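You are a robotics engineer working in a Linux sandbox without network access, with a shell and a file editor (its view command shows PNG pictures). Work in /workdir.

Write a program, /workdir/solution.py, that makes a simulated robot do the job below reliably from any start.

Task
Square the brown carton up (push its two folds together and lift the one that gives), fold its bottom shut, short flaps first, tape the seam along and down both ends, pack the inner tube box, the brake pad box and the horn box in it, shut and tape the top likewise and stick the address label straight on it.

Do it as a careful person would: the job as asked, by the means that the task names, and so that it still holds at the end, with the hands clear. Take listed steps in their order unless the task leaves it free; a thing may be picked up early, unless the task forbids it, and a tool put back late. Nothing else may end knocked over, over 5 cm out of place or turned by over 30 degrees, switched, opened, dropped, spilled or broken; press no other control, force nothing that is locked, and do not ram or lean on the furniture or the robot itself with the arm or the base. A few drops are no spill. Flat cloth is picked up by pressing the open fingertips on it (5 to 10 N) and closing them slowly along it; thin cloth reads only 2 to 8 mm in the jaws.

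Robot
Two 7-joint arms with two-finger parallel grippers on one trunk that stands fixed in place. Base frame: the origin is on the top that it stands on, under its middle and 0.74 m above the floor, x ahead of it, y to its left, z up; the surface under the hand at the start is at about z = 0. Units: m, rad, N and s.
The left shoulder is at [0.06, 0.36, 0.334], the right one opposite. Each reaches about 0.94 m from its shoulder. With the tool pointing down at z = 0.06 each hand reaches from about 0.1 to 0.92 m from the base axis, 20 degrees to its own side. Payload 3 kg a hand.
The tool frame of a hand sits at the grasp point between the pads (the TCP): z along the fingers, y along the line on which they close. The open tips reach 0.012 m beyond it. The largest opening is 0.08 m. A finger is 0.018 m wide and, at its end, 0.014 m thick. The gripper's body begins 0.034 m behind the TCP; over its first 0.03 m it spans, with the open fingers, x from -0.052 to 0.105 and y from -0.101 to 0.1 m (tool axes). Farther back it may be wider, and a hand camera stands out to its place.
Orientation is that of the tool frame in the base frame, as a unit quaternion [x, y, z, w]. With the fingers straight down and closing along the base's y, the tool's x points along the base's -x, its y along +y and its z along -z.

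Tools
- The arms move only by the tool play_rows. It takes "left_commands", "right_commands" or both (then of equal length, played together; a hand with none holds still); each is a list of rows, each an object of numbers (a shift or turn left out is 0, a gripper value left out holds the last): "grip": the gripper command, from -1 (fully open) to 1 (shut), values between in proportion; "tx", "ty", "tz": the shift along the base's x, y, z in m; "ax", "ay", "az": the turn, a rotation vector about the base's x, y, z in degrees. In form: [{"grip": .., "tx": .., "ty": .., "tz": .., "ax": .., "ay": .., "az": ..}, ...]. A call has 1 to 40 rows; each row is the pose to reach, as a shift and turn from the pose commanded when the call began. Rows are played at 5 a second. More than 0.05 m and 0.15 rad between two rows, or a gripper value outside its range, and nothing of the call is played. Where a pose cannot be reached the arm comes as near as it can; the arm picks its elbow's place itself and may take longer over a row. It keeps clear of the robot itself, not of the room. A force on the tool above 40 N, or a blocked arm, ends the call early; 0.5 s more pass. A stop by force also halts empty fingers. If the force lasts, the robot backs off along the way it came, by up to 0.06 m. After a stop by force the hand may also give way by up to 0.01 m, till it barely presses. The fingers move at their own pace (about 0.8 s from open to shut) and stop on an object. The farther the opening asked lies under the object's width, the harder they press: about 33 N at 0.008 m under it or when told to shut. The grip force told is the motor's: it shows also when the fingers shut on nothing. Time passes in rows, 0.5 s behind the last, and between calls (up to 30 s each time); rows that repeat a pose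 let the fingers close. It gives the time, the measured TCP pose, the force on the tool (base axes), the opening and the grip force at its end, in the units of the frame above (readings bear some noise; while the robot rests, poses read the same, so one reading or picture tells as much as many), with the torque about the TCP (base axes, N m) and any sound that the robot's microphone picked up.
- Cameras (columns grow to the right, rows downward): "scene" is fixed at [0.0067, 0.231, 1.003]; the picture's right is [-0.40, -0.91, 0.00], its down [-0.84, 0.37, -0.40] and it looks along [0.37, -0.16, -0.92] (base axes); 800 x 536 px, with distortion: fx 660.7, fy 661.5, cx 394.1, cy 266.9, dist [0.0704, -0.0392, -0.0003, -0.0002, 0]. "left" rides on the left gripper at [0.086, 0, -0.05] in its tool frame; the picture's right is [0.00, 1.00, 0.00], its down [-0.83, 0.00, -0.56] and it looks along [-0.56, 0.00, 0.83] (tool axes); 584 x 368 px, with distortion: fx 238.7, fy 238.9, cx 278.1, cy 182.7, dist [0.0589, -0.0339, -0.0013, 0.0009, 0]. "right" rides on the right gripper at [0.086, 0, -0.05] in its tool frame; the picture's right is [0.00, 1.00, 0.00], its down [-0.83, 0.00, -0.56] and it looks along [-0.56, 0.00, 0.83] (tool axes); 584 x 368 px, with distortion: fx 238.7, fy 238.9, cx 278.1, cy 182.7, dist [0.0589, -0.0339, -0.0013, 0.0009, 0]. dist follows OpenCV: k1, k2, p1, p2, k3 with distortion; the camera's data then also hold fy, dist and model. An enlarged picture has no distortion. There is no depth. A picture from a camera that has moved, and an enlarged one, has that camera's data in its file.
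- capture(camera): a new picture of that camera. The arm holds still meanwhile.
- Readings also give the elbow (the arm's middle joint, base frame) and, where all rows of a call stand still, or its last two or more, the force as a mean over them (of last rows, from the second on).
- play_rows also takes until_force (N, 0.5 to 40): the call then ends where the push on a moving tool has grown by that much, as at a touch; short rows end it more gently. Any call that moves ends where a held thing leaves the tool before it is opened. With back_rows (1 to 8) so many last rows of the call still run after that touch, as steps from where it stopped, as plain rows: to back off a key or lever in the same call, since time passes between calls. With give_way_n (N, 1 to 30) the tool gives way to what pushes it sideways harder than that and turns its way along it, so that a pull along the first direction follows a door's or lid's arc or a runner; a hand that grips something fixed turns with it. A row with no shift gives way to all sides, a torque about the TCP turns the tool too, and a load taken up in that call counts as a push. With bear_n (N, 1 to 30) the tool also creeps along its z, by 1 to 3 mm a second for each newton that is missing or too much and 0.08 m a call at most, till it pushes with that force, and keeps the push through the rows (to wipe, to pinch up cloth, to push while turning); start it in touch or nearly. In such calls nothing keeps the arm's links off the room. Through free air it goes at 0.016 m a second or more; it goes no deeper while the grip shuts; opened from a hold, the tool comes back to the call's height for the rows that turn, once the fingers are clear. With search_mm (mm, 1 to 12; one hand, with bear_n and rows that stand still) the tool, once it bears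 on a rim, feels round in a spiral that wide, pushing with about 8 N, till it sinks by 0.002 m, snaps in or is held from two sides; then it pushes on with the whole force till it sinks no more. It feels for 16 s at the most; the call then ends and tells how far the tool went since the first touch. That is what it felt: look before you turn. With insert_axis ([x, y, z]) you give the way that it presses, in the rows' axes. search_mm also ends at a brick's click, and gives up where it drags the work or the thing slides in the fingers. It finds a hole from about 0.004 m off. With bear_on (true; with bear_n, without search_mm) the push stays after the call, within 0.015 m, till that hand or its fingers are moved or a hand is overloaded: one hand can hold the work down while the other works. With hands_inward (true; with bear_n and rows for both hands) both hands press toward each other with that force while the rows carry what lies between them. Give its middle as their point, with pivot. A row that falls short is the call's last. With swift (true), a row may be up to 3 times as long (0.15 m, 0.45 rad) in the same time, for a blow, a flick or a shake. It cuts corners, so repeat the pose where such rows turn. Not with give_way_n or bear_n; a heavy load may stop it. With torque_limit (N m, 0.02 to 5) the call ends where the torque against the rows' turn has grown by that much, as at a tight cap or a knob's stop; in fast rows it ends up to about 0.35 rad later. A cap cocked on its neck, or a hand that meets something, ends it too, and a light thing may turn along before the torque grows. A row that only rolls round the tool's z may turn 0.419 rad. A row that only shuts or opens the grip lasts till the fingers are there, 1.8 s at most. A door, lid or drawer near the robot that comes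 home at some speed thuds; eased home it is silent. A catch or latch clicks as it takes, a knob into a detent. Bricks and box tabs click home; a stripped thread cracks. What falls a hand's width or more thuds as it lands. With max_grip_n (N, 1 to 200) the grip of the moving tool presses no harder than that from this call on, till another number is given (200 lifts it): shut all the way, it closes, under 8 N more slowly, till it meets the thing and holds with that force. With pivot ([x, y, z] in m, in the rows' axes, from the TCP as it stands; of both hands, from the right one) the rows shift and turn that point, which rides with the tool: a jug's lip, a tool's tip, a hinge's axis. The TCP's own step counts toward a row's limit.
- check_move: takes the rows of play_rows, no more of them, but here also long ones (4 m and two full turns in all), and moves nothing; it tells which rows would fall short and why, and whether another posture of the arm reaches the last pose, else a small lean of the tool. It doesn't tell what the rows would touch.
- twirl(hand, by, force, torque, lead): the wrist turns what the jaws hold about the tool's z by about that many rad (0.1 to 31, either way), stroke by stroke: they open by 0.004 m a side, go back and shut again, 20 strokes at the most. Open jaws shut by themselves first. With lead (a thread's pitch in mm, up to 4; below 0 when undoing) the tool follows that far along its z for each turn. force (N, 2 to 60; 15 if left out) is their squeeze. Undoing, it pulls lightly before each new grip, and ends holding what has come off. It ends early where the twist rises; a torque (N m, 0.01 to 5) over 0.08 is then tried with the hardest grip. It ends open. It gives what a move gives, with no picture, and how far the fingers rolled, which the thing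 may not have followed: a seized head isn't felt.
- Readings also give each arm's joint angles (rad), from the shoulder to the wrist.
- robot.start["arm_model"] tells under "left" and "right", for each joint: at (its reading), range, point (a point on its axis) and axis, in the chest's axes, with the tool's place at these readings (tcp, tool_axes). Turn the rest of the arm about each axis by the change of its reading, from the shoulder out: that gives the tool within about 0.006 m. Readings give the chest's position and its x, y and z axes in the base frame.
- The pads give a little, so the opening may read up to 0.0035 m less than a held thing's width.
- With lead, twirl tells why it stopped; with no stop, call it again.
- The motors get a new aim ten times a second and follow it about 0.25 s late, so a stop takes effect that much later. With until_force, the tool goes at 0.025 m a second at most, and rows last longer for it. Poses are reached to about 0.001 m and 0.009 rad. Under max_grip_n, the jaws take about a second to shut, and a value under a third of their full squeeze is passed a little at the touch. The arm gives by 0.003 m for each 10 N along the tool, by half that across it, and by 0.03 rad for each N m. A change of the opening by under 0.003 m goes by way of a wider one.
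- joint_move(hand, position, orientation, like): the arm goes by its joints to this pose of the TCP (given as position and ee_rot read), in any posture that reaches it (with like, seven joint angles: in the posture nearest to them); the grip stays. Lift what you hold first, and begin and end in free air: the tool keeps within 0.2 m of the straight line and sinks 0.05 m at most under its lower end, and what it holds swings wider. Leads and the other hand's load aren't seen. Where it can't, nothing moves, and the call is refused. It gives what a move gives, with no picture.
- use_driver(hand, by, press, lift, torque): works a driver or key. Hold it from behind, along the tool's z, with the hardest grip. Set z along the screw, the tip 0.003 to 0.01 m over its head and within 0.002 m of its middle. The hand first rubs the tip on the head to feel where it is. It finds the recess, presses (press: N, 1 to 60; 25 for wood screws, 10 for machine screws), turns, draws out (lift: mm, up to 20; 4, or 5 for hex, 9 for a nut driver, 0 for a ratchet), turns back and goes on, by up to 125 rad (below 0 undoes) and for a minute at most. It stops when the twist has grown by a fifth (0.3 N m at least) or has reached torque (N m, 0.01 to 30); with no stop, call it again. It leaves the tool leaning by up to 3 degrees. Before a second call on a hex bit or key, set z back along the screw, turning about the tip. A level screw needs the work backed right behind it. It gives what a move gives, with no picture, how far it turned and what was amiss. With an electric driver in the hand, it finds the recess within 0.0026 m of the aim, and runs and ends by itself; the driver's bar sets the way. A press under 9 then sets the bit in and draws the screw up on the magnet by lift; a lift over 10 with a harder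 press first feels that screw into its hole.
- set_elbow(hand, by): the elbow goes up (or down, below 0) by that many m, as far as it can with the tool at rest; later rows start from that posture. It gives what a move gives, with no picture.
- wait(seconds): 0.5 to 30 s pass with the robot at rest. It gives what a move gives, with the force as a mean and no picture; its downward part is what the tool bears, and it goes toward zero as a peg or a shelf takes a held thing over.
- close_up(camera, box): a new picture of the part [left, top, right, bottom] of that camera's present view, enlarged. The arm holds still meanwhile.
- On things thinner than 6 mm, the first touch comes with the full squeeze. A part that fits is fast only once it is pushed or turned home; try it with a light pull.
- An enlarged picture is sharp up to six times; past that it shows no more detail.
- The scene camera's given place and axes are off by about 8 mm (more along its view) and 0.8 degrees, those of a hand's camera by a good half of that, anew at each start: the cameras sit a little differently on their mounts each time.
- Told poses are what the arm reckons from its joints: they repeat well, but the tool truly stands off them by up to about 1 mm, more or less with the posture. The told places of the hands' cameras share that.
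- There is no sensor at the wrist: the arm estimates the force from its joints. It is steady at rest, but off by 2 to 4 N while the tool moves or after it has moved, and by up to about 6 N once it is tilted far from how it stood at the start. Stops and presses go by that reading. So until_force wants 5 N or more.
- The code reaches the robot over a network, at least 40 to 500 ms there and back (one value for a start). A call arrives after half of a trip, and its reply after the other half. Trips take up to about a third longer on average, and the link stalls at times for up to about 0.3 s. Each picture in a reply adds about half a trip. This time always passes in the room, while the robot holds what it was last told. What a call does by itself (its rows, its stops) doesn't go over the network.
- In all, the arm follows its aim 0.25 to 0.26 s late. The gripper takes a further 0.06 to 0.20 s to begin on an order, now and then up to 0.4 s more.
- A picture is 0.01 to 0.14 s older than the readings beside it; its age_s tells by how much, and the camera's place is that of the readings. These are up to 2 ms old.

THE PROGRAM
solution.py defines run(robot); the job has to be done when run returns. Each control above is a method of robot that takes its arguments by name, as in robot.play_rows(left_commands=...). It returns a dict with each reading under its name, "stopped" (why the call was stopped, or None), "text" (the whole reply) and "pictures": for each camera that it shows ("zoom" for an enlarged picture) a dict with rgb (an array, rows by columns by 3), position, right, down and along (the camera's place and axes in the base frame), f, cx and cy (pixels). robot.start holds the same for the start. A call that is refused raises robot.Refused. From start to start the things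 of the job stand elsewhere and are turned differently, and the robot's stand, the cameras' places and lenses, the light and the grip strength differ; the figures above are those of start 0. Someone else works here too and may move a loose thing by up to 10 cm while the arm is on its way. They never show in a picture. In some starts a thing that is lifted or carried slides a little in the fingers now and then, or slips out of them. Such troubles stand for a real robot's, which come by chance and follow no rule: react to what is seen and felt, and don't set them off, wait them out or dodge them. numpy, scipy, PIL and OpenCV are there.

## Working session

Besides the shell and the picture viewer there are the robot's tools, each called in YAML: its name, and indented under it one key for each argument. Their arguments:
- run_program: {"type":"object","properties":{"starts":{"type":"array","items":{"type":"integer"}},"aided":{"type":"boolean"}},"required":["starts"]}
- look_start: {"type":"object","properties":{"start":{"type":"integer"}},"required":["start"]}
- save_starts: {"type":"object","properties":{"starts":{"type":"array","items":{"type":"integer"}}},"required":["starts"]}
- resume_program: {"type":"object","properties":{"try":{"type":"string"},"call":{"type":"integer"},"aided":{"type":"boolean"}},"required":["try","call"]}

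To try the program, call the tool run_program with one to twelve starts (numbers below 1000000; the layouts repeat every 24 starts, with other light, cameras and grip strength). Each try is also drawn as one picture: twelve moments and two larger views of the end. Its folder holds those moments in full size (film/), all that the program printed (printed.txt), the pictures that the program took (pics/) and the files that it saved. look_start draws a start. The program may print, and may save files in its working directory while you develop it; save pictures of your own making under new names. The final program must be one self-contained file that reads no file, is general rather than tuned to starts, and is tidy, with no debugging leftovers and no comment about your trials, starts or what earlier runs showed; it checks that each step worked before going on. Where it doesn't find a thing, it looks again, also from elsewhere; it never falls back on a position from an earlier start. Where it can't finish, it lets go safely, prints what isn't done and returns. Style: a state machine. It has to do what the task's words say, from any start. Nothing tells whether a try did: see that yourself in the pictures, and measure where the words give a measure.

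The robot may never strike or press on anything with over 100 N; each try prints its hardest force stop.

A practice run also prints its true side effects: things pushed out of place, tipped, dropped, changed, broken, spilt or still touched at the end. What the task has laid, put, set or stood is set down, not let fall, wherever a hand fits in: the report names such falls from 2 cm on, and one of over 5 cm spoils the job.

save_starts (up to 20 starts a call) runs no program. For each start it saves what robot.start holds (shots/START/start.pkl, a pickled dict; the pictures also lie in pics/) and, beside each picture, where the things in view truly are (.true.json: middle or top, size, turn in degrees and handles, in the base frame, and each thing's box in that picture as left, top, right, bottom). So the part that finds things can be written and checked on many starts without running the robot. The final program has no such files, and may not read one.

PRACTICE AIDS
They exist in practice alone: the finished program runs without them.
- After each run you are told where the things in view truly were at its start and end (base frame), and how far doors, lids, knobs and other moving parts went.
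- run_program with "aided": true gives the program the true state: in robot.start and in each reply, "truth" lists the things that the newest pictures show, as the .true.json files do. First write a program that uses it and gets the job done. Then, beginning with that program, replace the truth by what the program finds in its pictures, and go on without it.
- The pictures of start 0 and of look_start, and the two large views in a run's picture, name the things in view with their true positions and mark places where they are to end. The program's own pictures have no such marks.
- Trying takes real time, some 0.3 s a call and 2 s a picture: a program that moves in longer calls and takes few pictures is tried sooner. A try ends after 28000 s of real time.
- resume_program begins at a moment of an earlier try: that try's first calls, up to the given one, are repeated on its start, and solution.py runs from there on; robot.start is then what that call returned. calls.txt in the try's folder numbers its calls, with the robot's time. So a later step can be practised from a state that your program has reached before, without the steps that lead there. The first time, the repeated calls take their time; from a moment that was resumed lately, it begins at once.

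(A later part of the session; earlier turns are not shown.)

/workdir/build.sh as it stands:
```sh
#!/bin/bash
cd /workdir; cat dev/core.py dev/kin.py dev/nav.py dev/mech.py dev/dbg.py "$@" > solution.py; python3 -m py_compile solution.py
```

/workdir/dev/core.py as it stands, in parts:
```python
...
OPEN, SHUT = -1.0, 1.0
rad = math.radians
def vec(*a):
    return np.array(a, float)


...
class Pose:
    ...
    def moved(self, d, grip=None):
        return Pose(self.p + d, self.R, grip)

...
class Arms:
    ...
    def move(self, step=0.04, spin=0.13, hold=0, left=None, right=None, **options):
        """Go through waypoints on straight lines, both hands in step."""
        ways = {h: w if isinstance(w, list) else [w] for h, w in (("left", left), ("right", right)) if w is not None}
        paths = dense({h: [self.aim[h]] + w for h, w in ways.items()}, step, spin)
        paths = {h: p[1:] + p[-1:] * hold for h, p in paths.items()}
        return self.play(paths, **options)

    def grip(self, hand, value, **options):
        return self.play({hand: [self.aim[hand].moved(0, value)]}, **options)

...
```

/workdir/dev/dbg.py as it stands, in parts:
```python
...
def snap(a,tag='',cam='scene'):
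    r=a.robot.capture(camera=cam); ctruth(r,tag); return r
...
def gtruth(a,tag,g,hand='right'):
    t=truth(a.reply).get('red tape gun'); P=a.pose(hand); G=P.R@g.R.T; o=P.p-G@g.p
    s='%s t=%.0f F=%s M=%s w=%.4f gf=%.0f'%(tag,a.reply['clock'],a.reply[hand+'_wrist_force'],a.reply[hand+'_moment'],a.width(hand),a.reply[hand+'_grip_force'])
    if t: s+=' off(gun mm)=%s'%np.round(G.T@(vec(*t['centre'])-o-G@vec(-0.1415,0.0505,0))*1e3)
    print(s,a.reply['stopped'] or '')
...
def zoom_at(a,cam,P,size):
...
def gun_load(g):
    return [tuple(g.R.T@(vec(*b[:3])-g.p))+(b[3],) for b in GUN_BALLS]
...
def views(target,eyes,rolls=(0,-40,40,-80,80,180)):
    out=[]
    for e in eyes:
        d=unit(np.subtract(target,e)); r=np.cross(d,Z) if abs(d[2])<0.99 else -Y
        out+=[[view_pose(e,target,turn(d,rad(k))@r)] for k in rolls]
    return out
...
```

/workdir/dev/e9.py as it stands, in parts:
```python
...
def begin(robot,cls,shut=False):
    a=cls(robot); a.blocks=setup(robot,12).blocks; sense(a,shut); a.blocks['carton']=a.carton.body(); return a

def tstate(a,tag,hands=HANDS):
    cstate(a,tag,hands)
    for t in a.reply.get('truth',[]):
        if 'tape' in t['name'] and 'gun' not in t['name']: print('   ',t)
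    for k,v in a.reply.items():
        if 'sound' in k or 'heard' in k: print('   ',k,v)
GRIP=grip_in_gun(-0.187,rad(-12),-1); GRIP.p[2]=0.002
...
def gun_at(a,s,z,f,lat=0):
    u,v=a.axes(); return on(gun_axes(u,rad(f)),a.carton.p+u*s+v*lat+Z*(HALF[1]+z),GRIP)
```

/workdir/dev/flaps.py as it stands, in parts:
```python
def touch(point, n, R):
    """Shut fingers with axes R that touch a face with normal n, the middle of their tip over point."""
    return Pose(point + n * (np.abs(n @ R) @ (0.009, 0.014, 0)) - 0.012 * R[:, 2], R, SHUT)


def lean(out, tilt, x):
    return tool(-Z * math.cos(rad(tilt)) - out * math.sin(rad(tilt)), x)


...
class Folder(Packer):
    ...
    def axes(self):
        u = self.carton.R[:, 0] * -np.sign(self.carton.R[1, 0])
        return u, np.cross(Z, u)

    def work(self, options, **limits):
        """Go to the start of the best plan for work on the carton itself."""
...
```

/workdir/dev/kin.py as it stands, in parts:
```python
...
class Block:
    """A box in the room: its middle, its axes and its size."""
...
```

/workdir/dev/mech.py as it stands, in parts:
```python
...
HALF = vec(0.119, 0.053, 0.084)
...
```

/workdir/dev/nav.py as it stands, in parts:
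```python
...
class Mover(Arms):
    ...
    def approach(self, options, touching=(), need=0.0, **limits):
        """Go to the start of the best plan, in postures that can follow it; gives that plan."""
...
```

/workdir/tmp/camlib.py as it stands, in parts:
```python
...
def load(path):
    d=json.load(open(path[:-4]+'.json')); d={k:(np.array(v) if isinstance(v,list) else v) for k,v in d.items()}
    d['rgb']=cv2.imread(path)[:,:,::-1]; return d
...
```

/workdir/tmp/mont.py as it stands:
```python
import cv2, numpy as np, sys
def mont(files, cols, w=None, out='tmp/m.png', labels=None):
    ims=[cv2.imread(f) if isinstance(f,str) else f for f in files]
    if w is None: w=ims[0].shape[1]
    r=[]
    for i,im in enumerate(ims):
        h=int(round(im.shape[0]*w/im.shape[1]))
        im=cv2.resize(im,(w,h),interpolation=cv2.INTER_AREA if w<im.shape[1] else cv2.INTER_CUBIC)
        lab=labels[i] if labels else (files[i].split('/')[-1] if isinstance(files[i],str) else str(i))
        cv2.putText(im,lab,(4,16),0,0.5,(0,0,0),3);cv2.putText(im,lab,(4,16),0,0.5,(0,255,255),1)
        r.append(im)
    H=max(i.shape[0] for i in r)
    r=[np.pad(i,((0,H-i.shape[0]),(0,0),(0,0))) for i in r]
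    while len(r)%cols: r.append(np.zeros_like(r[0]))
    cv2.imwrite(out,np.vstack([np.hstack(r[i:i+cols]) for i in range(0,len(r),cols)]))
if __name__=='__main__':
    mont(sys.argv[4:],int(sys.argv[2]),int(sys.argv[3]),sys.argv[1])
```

```bash
cd /workdir; head -c 3500 runs/031_start12/printed.txt | cut -c1-330
```

```text
sense t=254 c=[279  5 132] yaw-89.7 up-1:0 al=88 bB=90 fB=90 lB=90 rB=90 
approach #0 40 apart 1000 |r wall 67@0/1 self 86@0/1 hand at leaflet 170
 C[0.198, 0.007, 0.132] yaw-90.0 tilt90 sz[0.23, 0.101, 0.004] rBf=90 bBf=90 fBf=90 rw=87 bw=92 lBf=90 rtf=0 btf=1 lw=87 ftf=0
approach #0 6 apart 1000 |r joints 10@0/6 other arm 19@0/6 hand at gun 2
shut t=266 F=[1.7, 2.1, 1.2] M=[-0.27, 0.41, 0.31] w=0.0219 gf=32 off(gun mm)=[-0. -0.  0.] 
lift t=270 F=[1.8, 1.1, -4.7] M=[-0.34, 0.52, 0.17] w=0.0219 gf=32 off(gun mm)=[-0.  0.  0.] 
approach #0 19 apart 1000 |r other arm -68@15/26 self 65@17/26 hand at carton 77
near t=281 F=[-0.2, 5.3, -5.5] M=[0.13, 0.21, 0.58] w=0.0219 gf=32 off(gun mm)=[ 0. -0. -0.] 
d-0.004 t=284 Fl=[-1 2 11] Fr=[ 0 5 -5] c=[280  4 131] yaw-89.6 up-1:0 al=88 bB=90 fB=90 lB=90 rB=90 
d0.000 t=286 Fl=[-1 2 11] Fr=[-1 6 -6] c=[280  4 131] yaw-89.6 up-1:0 al=88 bB=90 fB=90 lB=90 rB=90 
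d0.003 t=287 Fl=[-1 2 11] Fr=[-1 7 -5] c=[280  4 131] yaw-89.6 up-1:0 al=88 bB=90 fB=90 lB=90 rB=90 
d0.006 t=289 Fl=[-1 0 10] Fr=[ 0 9 -4] c=[279  4 131] yaw-89.7 up-1:0 al=88 bB=90 fB=90 lB=90 rB=90 
    heard rip
clock: 289.1
left_position: [0.283, -0.0535, 0.1982]
left_ee_rot: [-0.25, 0.944, 0.054, 0.21]
left_wrist_force: [-0.6, -0.3, 10.4]
left_mean force: [-0.55, -0.13, 10.27]
left_moment: [0.0, -0.18, 0.02]
left_width: 0.08
left_grip_force: 0.0
left_joint angles: [-0.429, -0.318, 1.628, 2.454, -0.173, 0.737, 1.841]
left_elbow: [-0.0001, 0.242, 0.6331]
right_position: [0.2811, 0.1799, 0.3184]
right_ee_rot: [-0.025, -0.629, 0.023, 0.777]
right_wrist_force: [-0.5, 8.7, -4.4]
right_mean force: [-0.24, 8.43, -4.45]
right_moment: [0.77, 0.12, 0.52]
right_width: 0.0219
right_grip_force: 31.8
right_joint angles: [0.216, 1.021, 0.892, 1.48, 0.773, 1.89, 1.168]
right_elbow: [0.3361, -0.234, 0.455]
right joints allow a turn about the tool's z of: [0.873, -5.236]
chest position: [0.0001, -0.0, 0.3341]
chest axes: [[1.0, 0.0, 0.0001], [0.0, 1.0, -0.0001], [-0.0001, 0.0001, 1.0]]
heard: rip
z-0.040 t=291 Fl=[-1 -1 10] Fr=[ 1 9 -5] c=[279  4 131] yaw-89.7 up-1:0 al=88 bB=90 fB=90 lB=90 rB=90 
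 t=291 F=[0.7, 9.0, -4.7] M=[0.78, -0.08, 0.65] w=0.0219 gf=32 off(gun mm)=[0. 0. 0.] 
z-0.020 t=293 Fl=[-1 -1 10] Fr=[-2 8 -7] c=[279  4 132] yaw-89.7 up-1:0 al=88 bB=90 fB=90 lB=90 rB=90 
 t=293 F=[-2.4, 7.9, -7.3] M=[0.82, 0.43, 0.45] w=0.0219 gf=32 off(gun mm)=[-0.  1.  0.] 
z0.000 t=295 Fl=[-2 0 10] Fr=[-2 7 -5] c=[279  4 131] yaw-89.7 up-1:0 al=88 bB=90 fB=90 lB=90 rB=90 
 t=295 F=[-2.1, 7.3, -4.6] M=[0.56, 0.27, 0.51] w=0.0219 gf=32 off(gun mm)=[-0. -0.  0.] 
 C[0.198, 0.006, 0.131] yaw-90.0 tilt90 sz[0.23, 0.101, 0.004] rBf=90 bBf=90 fBf=90 rw=87 bw=92 lBf=90 rtf=0 btf=0 lw=87 ftf=0
corner t=298 Fl=[-1 0 11] Fr=[ 0 6 -5] c=[279  4 131] yaw-89.7 up-1:0 al=88 bB=90 fB=90 lB=90 rB=90 
s-0.119 t=300 Fl=[-2 0 10] Fr=[-2 6 -3] c=[279  4 131] yaw-89.7 up-1:0 al=88 bB=90 fB=90 lB=90 rB=90 
 t=300 F=[-2.4, 6.2, -2.7] M=[0.19, 0.15, 0.55] w=0.0219 gf=32 off(gun mm)=[-0.  1.  0.] 
s-0.100 t=302 Fl=[-2 0 10] Fr=[-1 5 2] c=[279  4 131] yaw-89.7 up-1:0 al=88 bB=90 fB=90 lB=90 rB=90 
    heard rip
 t=302 F=[-0.8, 5.0, 1.8] M=[-0.06, 0.22, 0.42] w=0.0219 gf=32 off(gun mm)=[ 0.  1. -0.] 
s-0.080 t=304 Fl=[-1 0 11] Fr=[0 6 3] c=[279  4 131] yaw-89.7 up-1:0 al=88 bB=90 fB=90 lB=90 rB=90 
    heard rip
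 t=304 F=[0.3, 5.8, 2.7] M=[0.01, 0.03, 0.58] w=0.0219 gf=32 off(gun mm)=[ 0. -0. -0.] 
 C[0.198, 0.006, 0.131] yaw-90.0 tilt90 sz[0.23, 0.101, 0.004] rBf=90 bBf=90 fBf=90 rw
```

```bash
cd /workdir && ls runs/031_start12/pics | tr '\n' ' '; tail -1 runs/031_start12/calls.txt; python3 tmp/mont.py tmp/m.png 2 640 $(ls runs/031_start12/pics/*left.png | tail -1) $(ls runs/031_start12/pics/*scene.png | tail -2) runs/031_start12/film/11*; python3 -c "
from PIL import Image
im=Image.open('runs/031_start12/film.png'); print(im.size)"
```

```text
154_scene.json 154_scene.png 155_scene.json 155_scene.png 157_right.json 157_right.png 169_scene.json 169_scene.png 177_scene.json 177_scene.png 182_scene.json 182_scene.png 183_left.json 183_left.png 147 305.0 s capture
(1280, 1000)
```

View /workdir/tmp/m.png

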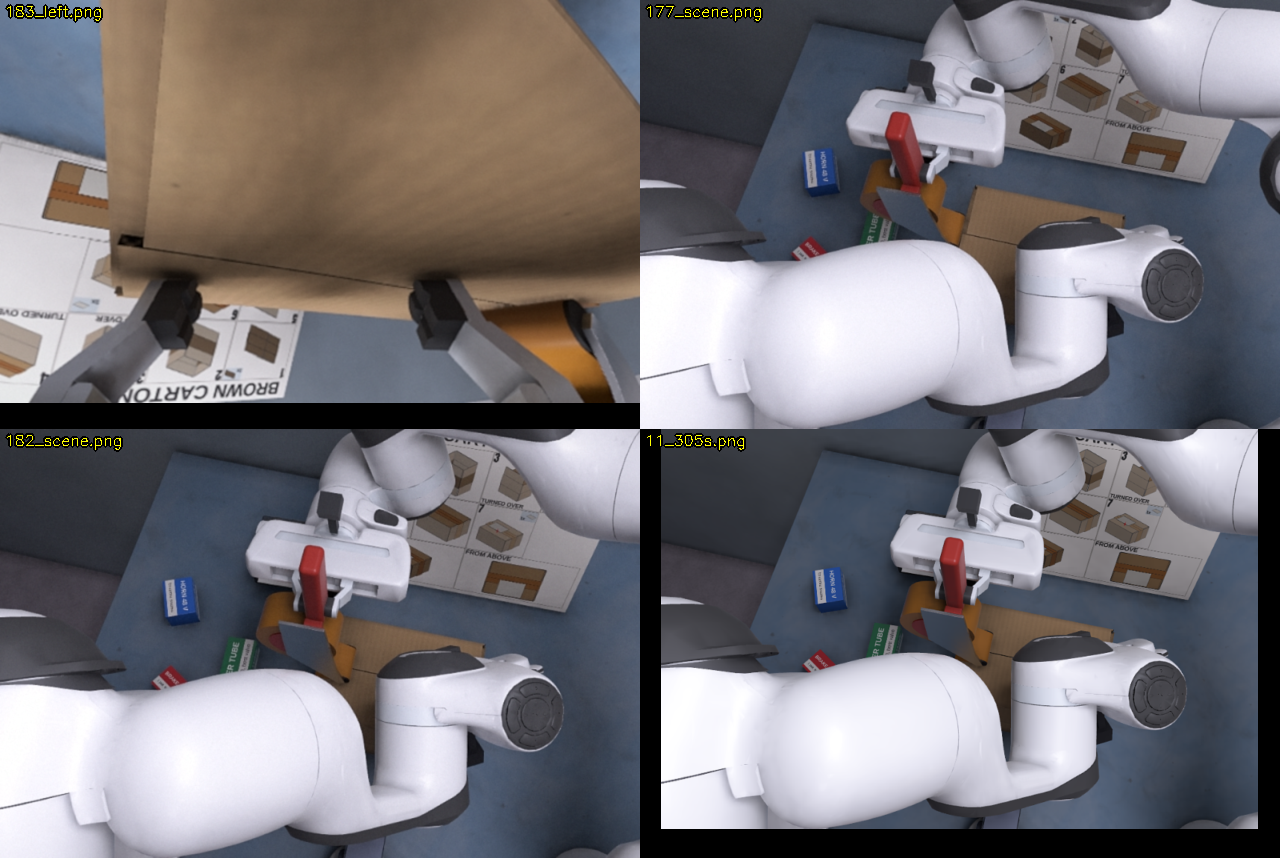

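```bash
cd /workdir && cat > dev/x5.py <<'EOF'
def main(robot):
    a=begin(robot,Folder); a.blocks['carton']=Block(a.carton.p-0.04*Z,a.carton.R,[.238,.186,.168]); del a.blocks['gun']
    a.load['right']=gun_load(GRIP); L=0.131; u,v=a.axes()
    a.move(right=gun_at(a,-0.07,0.007,92),step=0.005,hold=3); tstate(a,'press')
    a.move(left=[a.aim['left'].moved(0.03*Z),a.aim['left'].moved(0.06*Z-0.03*v)],step=0.02,hold=2); tstate(a,'left off')
    c=a.carton.p-0.119*u+0.04*Z
    a.approach([{'left':w} for w in views(c,[c+vec(-.06,.16,.06),c+vec(-.1,.14,.1),c+vec(0,.2,.05)])],need=-0.01)
    snap(a,cam='left')
    for s,f in ((-0.04,88),(0,80),(0.04,68),(0.08,55),(0.11,42)):
        a.move(right=gun_at(a,s,0.007,f),step=0.008,spin=0.04,hold=2); tstate(a,'s%.3f'%s,['right'])
    snap(a,cam='left'); snap(a)
EOF
./build.sh dev/flaps.py dev/e9.py dev/x5.py && time python3 tmp/dry.py 12 runs/031_start12 -1 | cut -c1-200 | grep  'approach\|CRASH\|SHORT'
```

```text
approach #2 26 apart 1000 |l joints 26@0/1 self 31@0/1 hand at tube 41
real	0m1.329s
user	0m1.039s
sys	0m0.198s
```

resume_program:
  try: "runs/031_start12"
  call: 147
  aided: true

```text
start 12: the program ran to its end; ended at 333 s after 14 calls; force stops 0; side effects: pc gun is still touched; picture: runs/032_start12/film.png
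truly, at the start (base frame, m): brown carton middle [0.371, 0.019, 0.002], turned -94.0 degrees; inner tube box middle [0.284, 0.276, 0.025], turned 4.0 degrees; brown carton inside top [0.327, 0.022, 0.084], turned -94.0 degrees; brake pad box middle [0.227, 0.378, 0.015], turned -121.0 degrees; horn box middle [0.392, 0.42, 0.023], turned -157.0 degrees; address label middle [0.499, 0.243, 0.075], turned -87.0 degrees; carton leaflet middle [0.634, -0.075, 0.133], turned -89.0 degrees; brown carton front top flap middle [0.462, 0.014, 0.002], turned to 0.0 degrees (shut 90.0, open 0.0); brown carton left top flap middle [0.461, 0.049, 0.008], turned to 0.0 degrees (shut 90.0, open 0.0); brown carton back top flap middle [0.452, -0.146, 0.011], turned to 0.0 degrees (shut 90.0, open 0.0); brown carton left wall middle [0.373, 0.054, 0.008], turned to 2.0 degrees (shut 90.0, open 0.0); brown carton back wall middle [0.361, -0.14, 0.011], turned to 178.0 degrees (shut 90.0, open 0.0); label feeder middle [0.525, 0.244, 0.038], turned -87.0 degrees; brown carton left bottom flap middle [0.286, 0.06, 0.008], turned to 0.0 degrees (shut 90.0, open 0.0); brown carton front bottom flap middle [0.28, 0.025, 0.002], turned to 0.0 degrees (shut 90.0, open 0.0); brown carton back bottom flap middle [0.27, -0.134, 0.011], turned to 0.0 degrees (shut 90.0, open 0.0)
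truly, at the end (base frame, m): brown carton middle [0.197, 0.006, 0.132], turned -90.0 degrees; inner tube box middle [0.284, 0.276, 0.025], turned 4.0 degrees; brown carton inside top [0.279, 0.007, 0.176], turned -90.0 degrees; brake pad box middle [0.227, 0.378, 0.015], turned -121.0 degrees; horn box middle [0.392, 0.42, 0.023], turned -157.0 degrees; address label middle [0.499, 0.243, 0.075], turned -87.0 degrees; red tape gun middle [0.281, -0.177, 0.325], turned 90.0 degrees; brown carton left wall middle [0.278, 0.12, 0.132], turned to 87.8 degrees (shut 90.0, open 0.0); brown carton left bottom flap middle [0.277, 0.08, 0.178], turned to 90.0 degrees (shut 90.0, open 0.0); brown carton left top flap middle [0.278, 0.12, 0.044], turned to 0.0 degrees (shut 90.0, open 0.0); brown carton front bottom flap middle [0.238, 0.006, 0.182], turned to 90.3 degrees (shut 90.0, open 0.0); brown carton right bottom flap middle [0.281, -0.073, 0.178], turned to 90.0 degrees (shut 90.0, open 0.0); brown carton back bottom flap middle [0.32, 0.001, 0.182], turned to 90.3 degrees (shut 90.0, open 0.0); brown carton right wall middle [0.28, -0.113, 0.131], turned to 87.8 degrees (shut 90.0, open 0.0); brown carton back wall middle [0.361, 0.001, 0.132], turned to 92.2 degrees (shut 90.0, open 0.0); brown carton front top flap middle [0.198, 0.006, 0.04], turned to 0.9 degrees (shut 90.0, open 0.0)
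truly, parts that move: brown carton front top flap turns from 90 (shut) to 0 (open) degrees: 0 at the start, 0 to 0.9 on the way, 0.9 at the end; brown carton left top flap turns from 90 (shut) to 0 (open) degrees: 0 at the start, 0 to 0 on the way, 0 at the end; brown carton back top flap turns from 90 (shut) to 0 (open) degrees: 0 at the start, 0 to 1.1 on the way, 0.8 at the end; brown carton left wall turns from 90 (shut) to 0 (open) degrees: 2 at the start, 2 to 87.8 on the way, 87.8 at the end; brown carton back wall turns from 90 (shut) to 0 (open) degrees: 178 at the start, 92.2 to 178 on the way, 92.2 at the end; brown carton left bottom flap turns from 90 (shut) to 0 (open) degrees: 0 at the start, 0 to 90 on the way, 90 at the end; brown carton front bottom flap turns from 90 (shut) to 0 (open) degrees: 0 at the start, 0 to 90.3 on the way, 90.3 at the end; brown carton back bottom flap turns from 90 (shut) to 0 (open) degrees: 0 at the start, 0 to 90.3 on the way, 90.3 at the end
sense t=305 c=[279  4 131] yaw-89.7 up-1:0 al=88 bB=90 fB=90 lB=90 rB=90 
press t=308 Fl=[-1 0 11] Fr=[ 0 8 14] c=[279  4 131] yaw-89.6 up-1:0 al=88 bB=90 fB=90 lB=90 rB=90 
    heard rip
left off t=310 Fl=[0 0 0] Fr=[-1 8 14] c=[279  4 131] yaw-89.5 up-1:0 al=88 bB=90 fB=90 lB=90 rB=90 
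approach #2 26 apart 1000 |l joints 26@0/1 self 31@0/1 hand at tube 41
 C[0.198, 0.006, 0.131] yaw-90.0 tilt90 sz[0.23, 0.101, 0.004] lw=87 lBf=90 ltf=0 fBf=90 bBf=90 bw=92 ftf=0 btf=0 rBf=90
s-0.040 t=320 Fr=[-1 8 16] c=[279  3 131] yaw-89.5 up-1:0 al=88 bB=90 fB=90 lB=90 rB=90 
    heard rip
s0.000 t=323 Fr=[ 1 7 21] c=[279  3 131] yaw-89.5 up-1:0 al=88 bB=90 fB=90 lB=90 rB=90 
    heard rip
s0.040 t=326 Fr=[-1 6 9] c=[279  3 131] yaw-89.5 up-1:0 al=88 bB=90 fB=90 lB=90 rB=90 
    heard rip, rip
s0.080 t=329 Fr=[0 7 4] c=[279  3 131] yaw-89.5 up-1:0 al=88 bB=90 fB=90 lB=90 rB=90 
    heard rip
s0.110 t=332 Fr=[ 0 5 -1] c=[279  3 132] yaw-89.5 up-1:0 al=88 bB=90 fB=90 lB=90 rB=90 
    heard rip, rip
 C[0.197, 0.006, 0.132] yaw-90.0 tilt90 sz[0.23, 0.101, 0.004] lw=87 lBf=90 ltf=0 fBf=90 rBf=90 bBf=90 bw=92 ftf=0 btf=0
 C[0.197, 0.006, 0.132] yaw-90.0 tilt90 sz[0.23, 0.101, 0.004] lw=87 lBf=90 ltf=0 fBf=90 rBf=90 bBf=90 rw=87 bw=92 ftf=0
```

```bash
cd /workdir && tail -1 runs/032_start12/calls.txt; python3 tmp/mont.py tmp/m.png 2 640 $(ls runs/032_start12/pics/*left.png | tail -2) $(ls runs/032_start12/pics/*scene.png | tail -1)
```

```text
161 332.9 s capture
```

View /workdir/tmp/m.png

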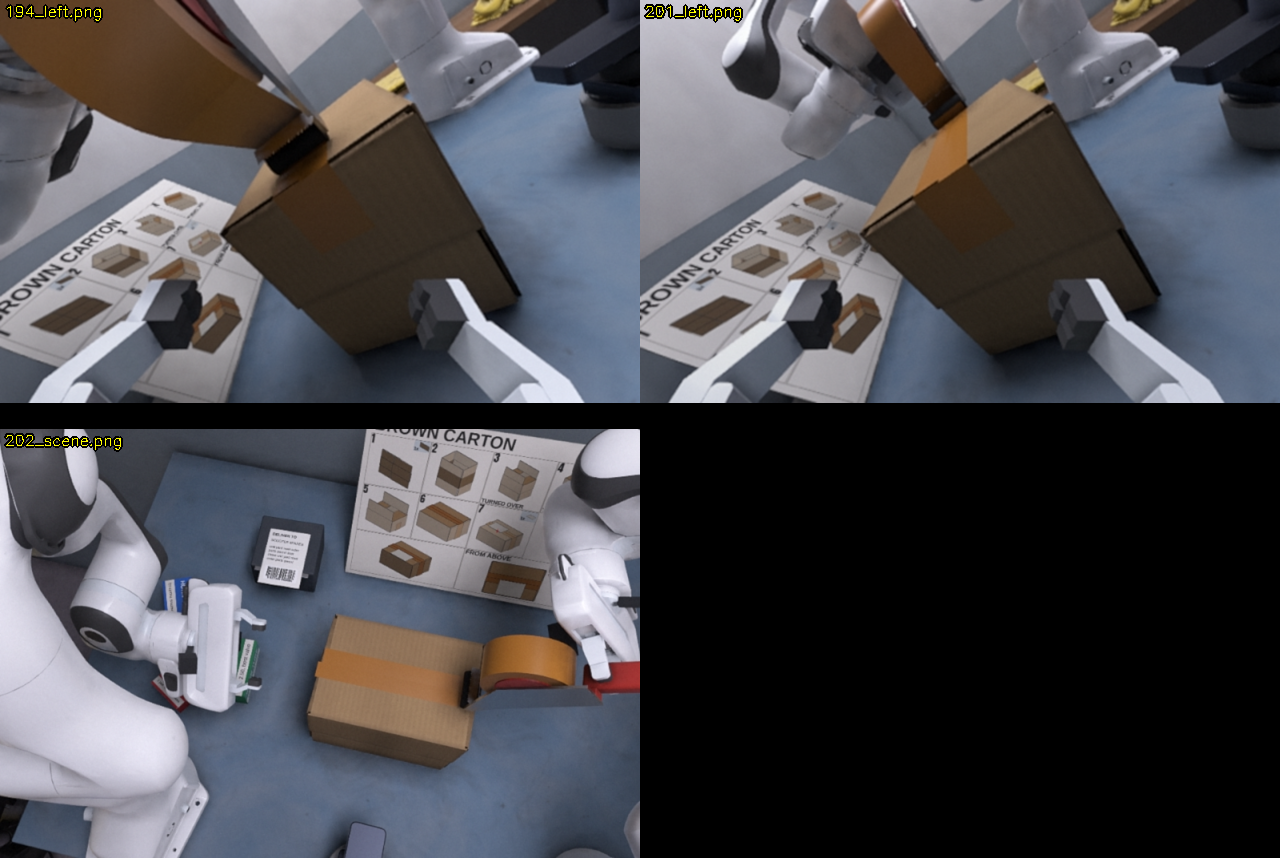

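```bash
cd /workdir
cat > dev/x6.py <<'EOF'
def main(robot):
    a=begin(robot,Folder); a.blocks['carton']=Block(a.carton.p-0.04*Z,a.carton.R,[.238,.186,.168]); del a.blocks['gun']
    a.load['right']=gun_load(GRIP); L=0.131; u,v=a.axes()
    top=a.carton.p+HALF[1]*Z
    opts=[]
    for t,x in itertools.product((0,15),(u,-u)):
        P=touch(top-0.06*u,Z,lean(-u,t,x)); opts.append({'left':[P.moved(0.07*Z),P.moved(-0.004*Z)]})
    a.grip('left',OPEN)
    w=a.work(opts)['left']; a.move(left=[w[1].moved(0.01*Z),w[1].moved(0)],step=0.01,hold=2); tstate(a,'hold')
    for k,f in ((0,38),(30,35),(60,32),(90,30)):
        a.move(right=gun_at(a,0.117+0.009*math.sin(rad(k)),-0.002+0.009*math.cos(rad(k)),f),step=0.004,spin=0.04,hold=2); tstate(a,'k%d'%k)
    for z in (-0.02,-0.04,-0.055):
        a.move(right=gun_at(a,0.127,z,28),step=0.006,hold=2); tstate(a,'z%.3f'%z)
    zoom_at(a,'scene',top+0.12*u,0.25)
    for f in (36,42,48,54,60):
        a.move(right=gun_at(a,0.127+max(0,f-48)*0.0004,-0.055,f),spin=0.04,hold=3); tstate(a,'f%d'%f); gtruth(a,'',GRIP)
    zoom_at(a,'scene',top+0.12*u,0.25)
    for d in (0.01,0.03,0.06):
        a.move(right=gun_at(a,0.132+d,-0.055,60),step=0.01,hold=2); tstate(a,'away')
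    zoom_at(a,'scene',top+0.12*u,0.25)
EOF
./build.sh dev/flaps.py dev/e9.py dev/x6.py && time python3 tmp/dry.py 12 runs/032_start12 -1 | cut -c1-200 | grep  'approach\|CRASH\|SHORT'
```

```text
approach #1 40 apart 1000 |l joints 61@2/3 self 66@2/3 hand at carton 62
real	0m1.002s
user	0m0.626s
sys	0m0.102s
```

resume_program:
  try: "runs/032_start12"
  call: 161
  aided: true

```text
start 12: the program ran to its end; ended at 370 s after 22 calls; force stops 0; side effects: pc carton back bottom is still touched; pc carton front bottom is still touched; pc gun is still touched; picture: runs/033_start12/film.png
truly, at the start (base frame, m): brown carton middle [0.371, 0.019, 0.002], turned -94.0 degrees; inner tube box middle [0.284, 0.276, 0.025], turned 4.0 degrees; brown carton inside top [0.327, 0.022, 0.084], turned -94.0 degrees; brake pad box middle [0.227, 0.378, 0.015], turned -121.0 degrees; horn box middle [0.392, 0.42, 0.023], turned -157.0 degrees; address label middle [0.499, 0.243, 0.075], turned -87.0 degrees; carton leaflet middle [0.634, -0.075, 0.133], turned -89.0 degrees; brown carton front top flap middle [0.462, 0.014, 0.002], turned to 0.0 degrees (shut 90.0, open 0.0); brown carton left top flap middle [0.461, 0.049, 0.008], turned to 0.0 degrees (shut 90.0, open 0.0); brown carton back top flap middle [0.452, -0.146, 0.011], turned to 0.0 degrees (shut 90.0, open 0.0); brown carton left wall middle [0.373, 0.054, 0.008], turned to 2.0 degrees (shut 90.0, open 0.0); brown carton back wall middle [0.361, -0.14, 0.011], turned to 178.0 degrees (shut 90.0, open 0.0); label feeder middle [0.525, 0.244, 0.038], turned -87.0 degrees; brown carton left bottom flap middle [0.286, 0.06, 0.008], turned to 0.0 degrees (shut 90.0, open 0.0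); brown carton front bottom flap middle [0.28, 0.025, 0.002], turned to 0.0 degrees (shut 90.0, open 0.0); brown carton back bottom flap middle [0.27, -0.134, 0.011], turned to 0.0 degrees (shut 90.0, open 0.0)
truly, at the end (base frame, m): brown carton middle [0.197, 0.006, 0.131], turned -90.0 degrees; inner tube box middle [0.284, 0.276, 0.025], turned 4.0 degrees; brown carton inside top [0.279, 0.007, 0.176], turned -90.0 degrees; brake pad box middle [0.227, 0.378, 0.015], turned -121.0 degrees; horn box middle [0.392, 0.42, 0.023], turned -157.0 degrees; address label middle [0.499, 0.243, 0.075], turned -87.0 degrees; brown carton front bottom flap middle [0.238, 0.006, 0.182], turned to 90.3 degrees (shut 90.0, open 0.0); red tape gun middle [0.279, -0.201, 0.304], turned 95.0 degrees; brown carton back bottom flap middle [0.32, 0.001, 0.182], turned to 90.3 degrees (shut 90.0, open 0.0); brown carton left wall middle [0.278, 0.12, 0.131], turned to 87.8 degrees (shut 90.0, open 0.0); brown carton back wall middle [0.361, 0.001, 0.131], turned to 92.2 degrees (shut 90.0, open 0.0); brown carton right bottom flap middle [0.281, -0.073, 0.178], turned to 90.0 degrees (shut 90.0, open 0.0); brown carton left top flap middle [0.278, 0.12, 0.044], turned to 0.0 degrees (shut 90.0, open 0.0); brown carton front top flap middle [0.198, 0.006, 0.04], turned to 1.0 degrees (shut 90.0, open 0.0); brown carton right wall middle [0.28, -0.113, 0.131], turned to 87.8 degrees (shut 90.0, open 0.0); label feeder middle [0.525, 0.244, 0.038], turned -87.0 degrees
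truly, parts that move: brown carton front top flap turns from 90 (shut) to 0 (open) degrees: 0 at the start, 0 to 1.1 on the way, 1 at the end; brown carton left top flap turns from 90 (shut) to 0 (open) degrees: 0 at the start, 0 to 0 on the way, 0 at the end; brown carton back top flap turns from 90 (shut) to 0 (open) degrees: 0 at the start, 0 to 0 on the way, 0 at the end; brown carton left wall turns from 90 (shut) to 0 (open) degrees: 2 at the start, 2 to 87.8 on the way, 87.8 at the end; brown carton back wall turns from 90 (shut) to 0 (open) degrees: 178 at the start, 92.2 to 178 on the way, 92.2 at the end; brown carton left bottom flap turns from 90 (shut) to 0 (open) degrees: 0 at the start, 0 to 90 on the way, 90 at the end; brown carton front bottom flap turns from 90 (shut) to 0 (open) degrees: 0 at the start, 0 to 90.3 on the way, 90.3 at the end; brown carton back bottom flap turns from 90 (shut) to 0 (open) degrees: 0 at the start, 0 to 90.3 on the way, 90.3 at the end
sense t=333 c=[279  3 131] yaw-89.5 up-1:0 al=88 bB=90 fB=90 lB=90 rB=90 
approach #1 40 apart 1000 |l joints 61@2/3 self 66@2/3 hand at carton 62
hold t=340 Fl=[-1 0 9] Fr=[ 0 4 -1] c=[280  3 131] yaw-89.6 up-1:0 al=88 bB=90 fB=90 lB=90 rB=90 
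k0 t=342 Fl=[-1 0 9] Fr=[ 0 4 -2] c=[280  3 131] yaw-89.6 up-1:0 al=88 bB=90 fB=90 lB=90 rB=90 
k30 t=344 Fl=[-1 -1 9] Fr=[1 4 2] c=[280  3 131] yaw-89.7 up-1:0 al=88 bB=90 fB=90 lB=90 rB=90 
k60 t=346 Fl=[-1 0 9] Fr=[-2 2 4] c=[280  3 131] yaw-89.7 up-1:0 al=88 bB=90 fB=90 lB=90 rB=90 
k90 t=348 Fl=[-1 -1 9] Fr=[-1 -7 12] c=[280  3 131] yaw-89.7 up-1:0 al=88 bB=90 fB=90 lB=90 rB=90 
z-0.020 t=350 Fl=[-1 -1 9] Fr=[0 4 4] c=[280  3 131] yaw-89.7 up-1:0 al=88 bB=90 fB=90 lB=90 rB=90 
z-0.040 t=352 Fl=[-1 -1 9] Fr=[-1 3 7] c=[280  3 131] yaw-89.7 up-1:0 al=88 bB=90 fB=90 lB=90 rB=90 
z-0.055 t=353 Fl=[-1 -1 9] Fr=[0 6 7] c=[279  3 131] yaw-89.5 up-1:0 al=88 bB=90 fB=90 lB=90 rB=90 
f36 t=356 Fl=[-1 -1 9] Fr=[1 3 5] c=[279  3 131] yaw-89.5 up-1:0 al=88 bB=90 fB=90 lB=90 rB=90 
    heard rip
 t=356 F=[0.9, 2.9, 5.2] M=[1.73, 0.23, 0.35] w=0.0302 gf=32 off(gun mm)=[-8. 15. -2.] 
f42 t=358 Fl=[-1 0 10] Fr=[-2 3 7] c=[279  3 131] yaw-89.5 up-1:0 al=88 bB=90 fB=90 lB=90 rB=90 
    heard rip
 t=358 F=[-1.9, 3.3, 7.4] M=[2.05, 0.18, 0.58] w=0.0310 gf=32 off(gun mm)=[-8. 17. -1.] 
f48 t=360 Fl=[-1 0 9] Fr=[0 2 9] c=[279  3 131] yaw-89.5 up-1:0 al=88 bB=90 fB=90 lB=90 rB=90 
 t=360 F=[-0.4, 2.5, 8.7] M=[2.06, 0.22, 0.55] w=0.0317 gf=32 off(gun mm)=[-10.  18.  -2.] 
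f54 t=362 Fl=[-1 0 8] Fr=[ 0 3 10] c=[279  3 131] yaw-89.5 up-1:0 al=88 bB=90 fB=90 lB=90 rB=90 
    heard rip
 t=362 F=[0.5, 3.0, 10.5] M=[2.35, 0.15, 0.36] w=0.0329 gf=32 off(gun mm)=[-9. 20. -2.] 
f60 t=364 Fl=[-2 1 8] Fr=[ 1 0 16] c=[279  4 131] yaw-89.5 up-1:0 al=88 bB=90 fB=90 lB=90 rB=90 
 t=364 F=[1.3, 0.4, 16.3] M=[2.65, -0.22, -0.04] w=0.0344 gf=32 off(gun mm)=[-11.  21.  -1.] 
away t=366 Fl=[-2 1 9] Fr=[ 0 6 12] c=[279  3 131] yaw-89.5 up-1:0 al=88 bB=90 fB=90 lB=90 rB=90 
away t=367 Fl=[-2 0 8] Fr=[ 1 6 12] c=[279  3 131] yaw-89.5 up-1:0 al=88 bB=90 fB=90 lB=90 rB=90 
away t=369 Fl=[-2 1 9] Fr=[ 0 6 14] c=[279  3 131] yaw-89.5 up-1:0 al=88 bB=90 fB=90 lB=90 rB=90
```

```bash
cd /workdir && tail -1 runs/033_start12/calls.txt; python3 tmp/mont.py tmp/m.png 3 500 $(ls runs/033_start12/pics/*zoom.png | tail -3)
```

```text
183 369.3 s close_up
```

View /workdir/tmp/m.png

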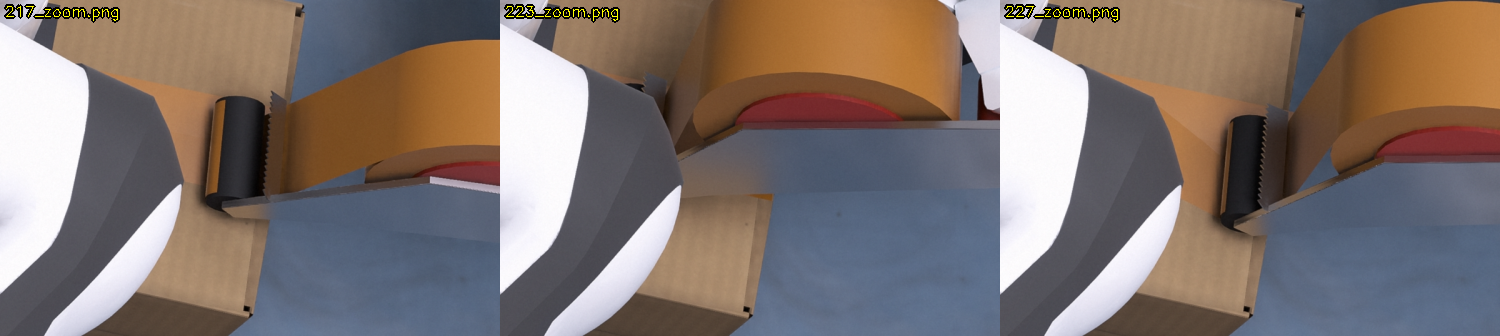

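```bash
cd /workdir; ls dev tmp runs | head -120
```

```text
dev:
core.py
dbg.py
e1.py
e2.py
e3.py
e4.py
e5.py
e6.py
e7.py
e8.py
e9.py
flaps.py
kin.py
mech.py
nav.py
plan.py
x1.py
x2.py
x3.py
x4.py
x5.py
x6.py

runs:
003_start0
004_start22
005_start0
006_start0
007_start0
008_start9
009_start9
010_start12
011_start23
012_start22
013_start23
014_start10
015_start10
016_start10
017_start22
018_start22
019_start22
020_start22
021_start22
022_start22
023_start12
024_start12
025_start12
026_start12
027_start12
028_start12
029_start12
030_start12
031_start12
032_start12
033_start12

tmp:
camlib.py
dry.py
l17
lib0.py
m.png
m0.png
m1.png
mont.py
s1.py
s2.py
s3.py
s4.py
s5.py
s6.py
s7.py
t1.py
t2.py
```

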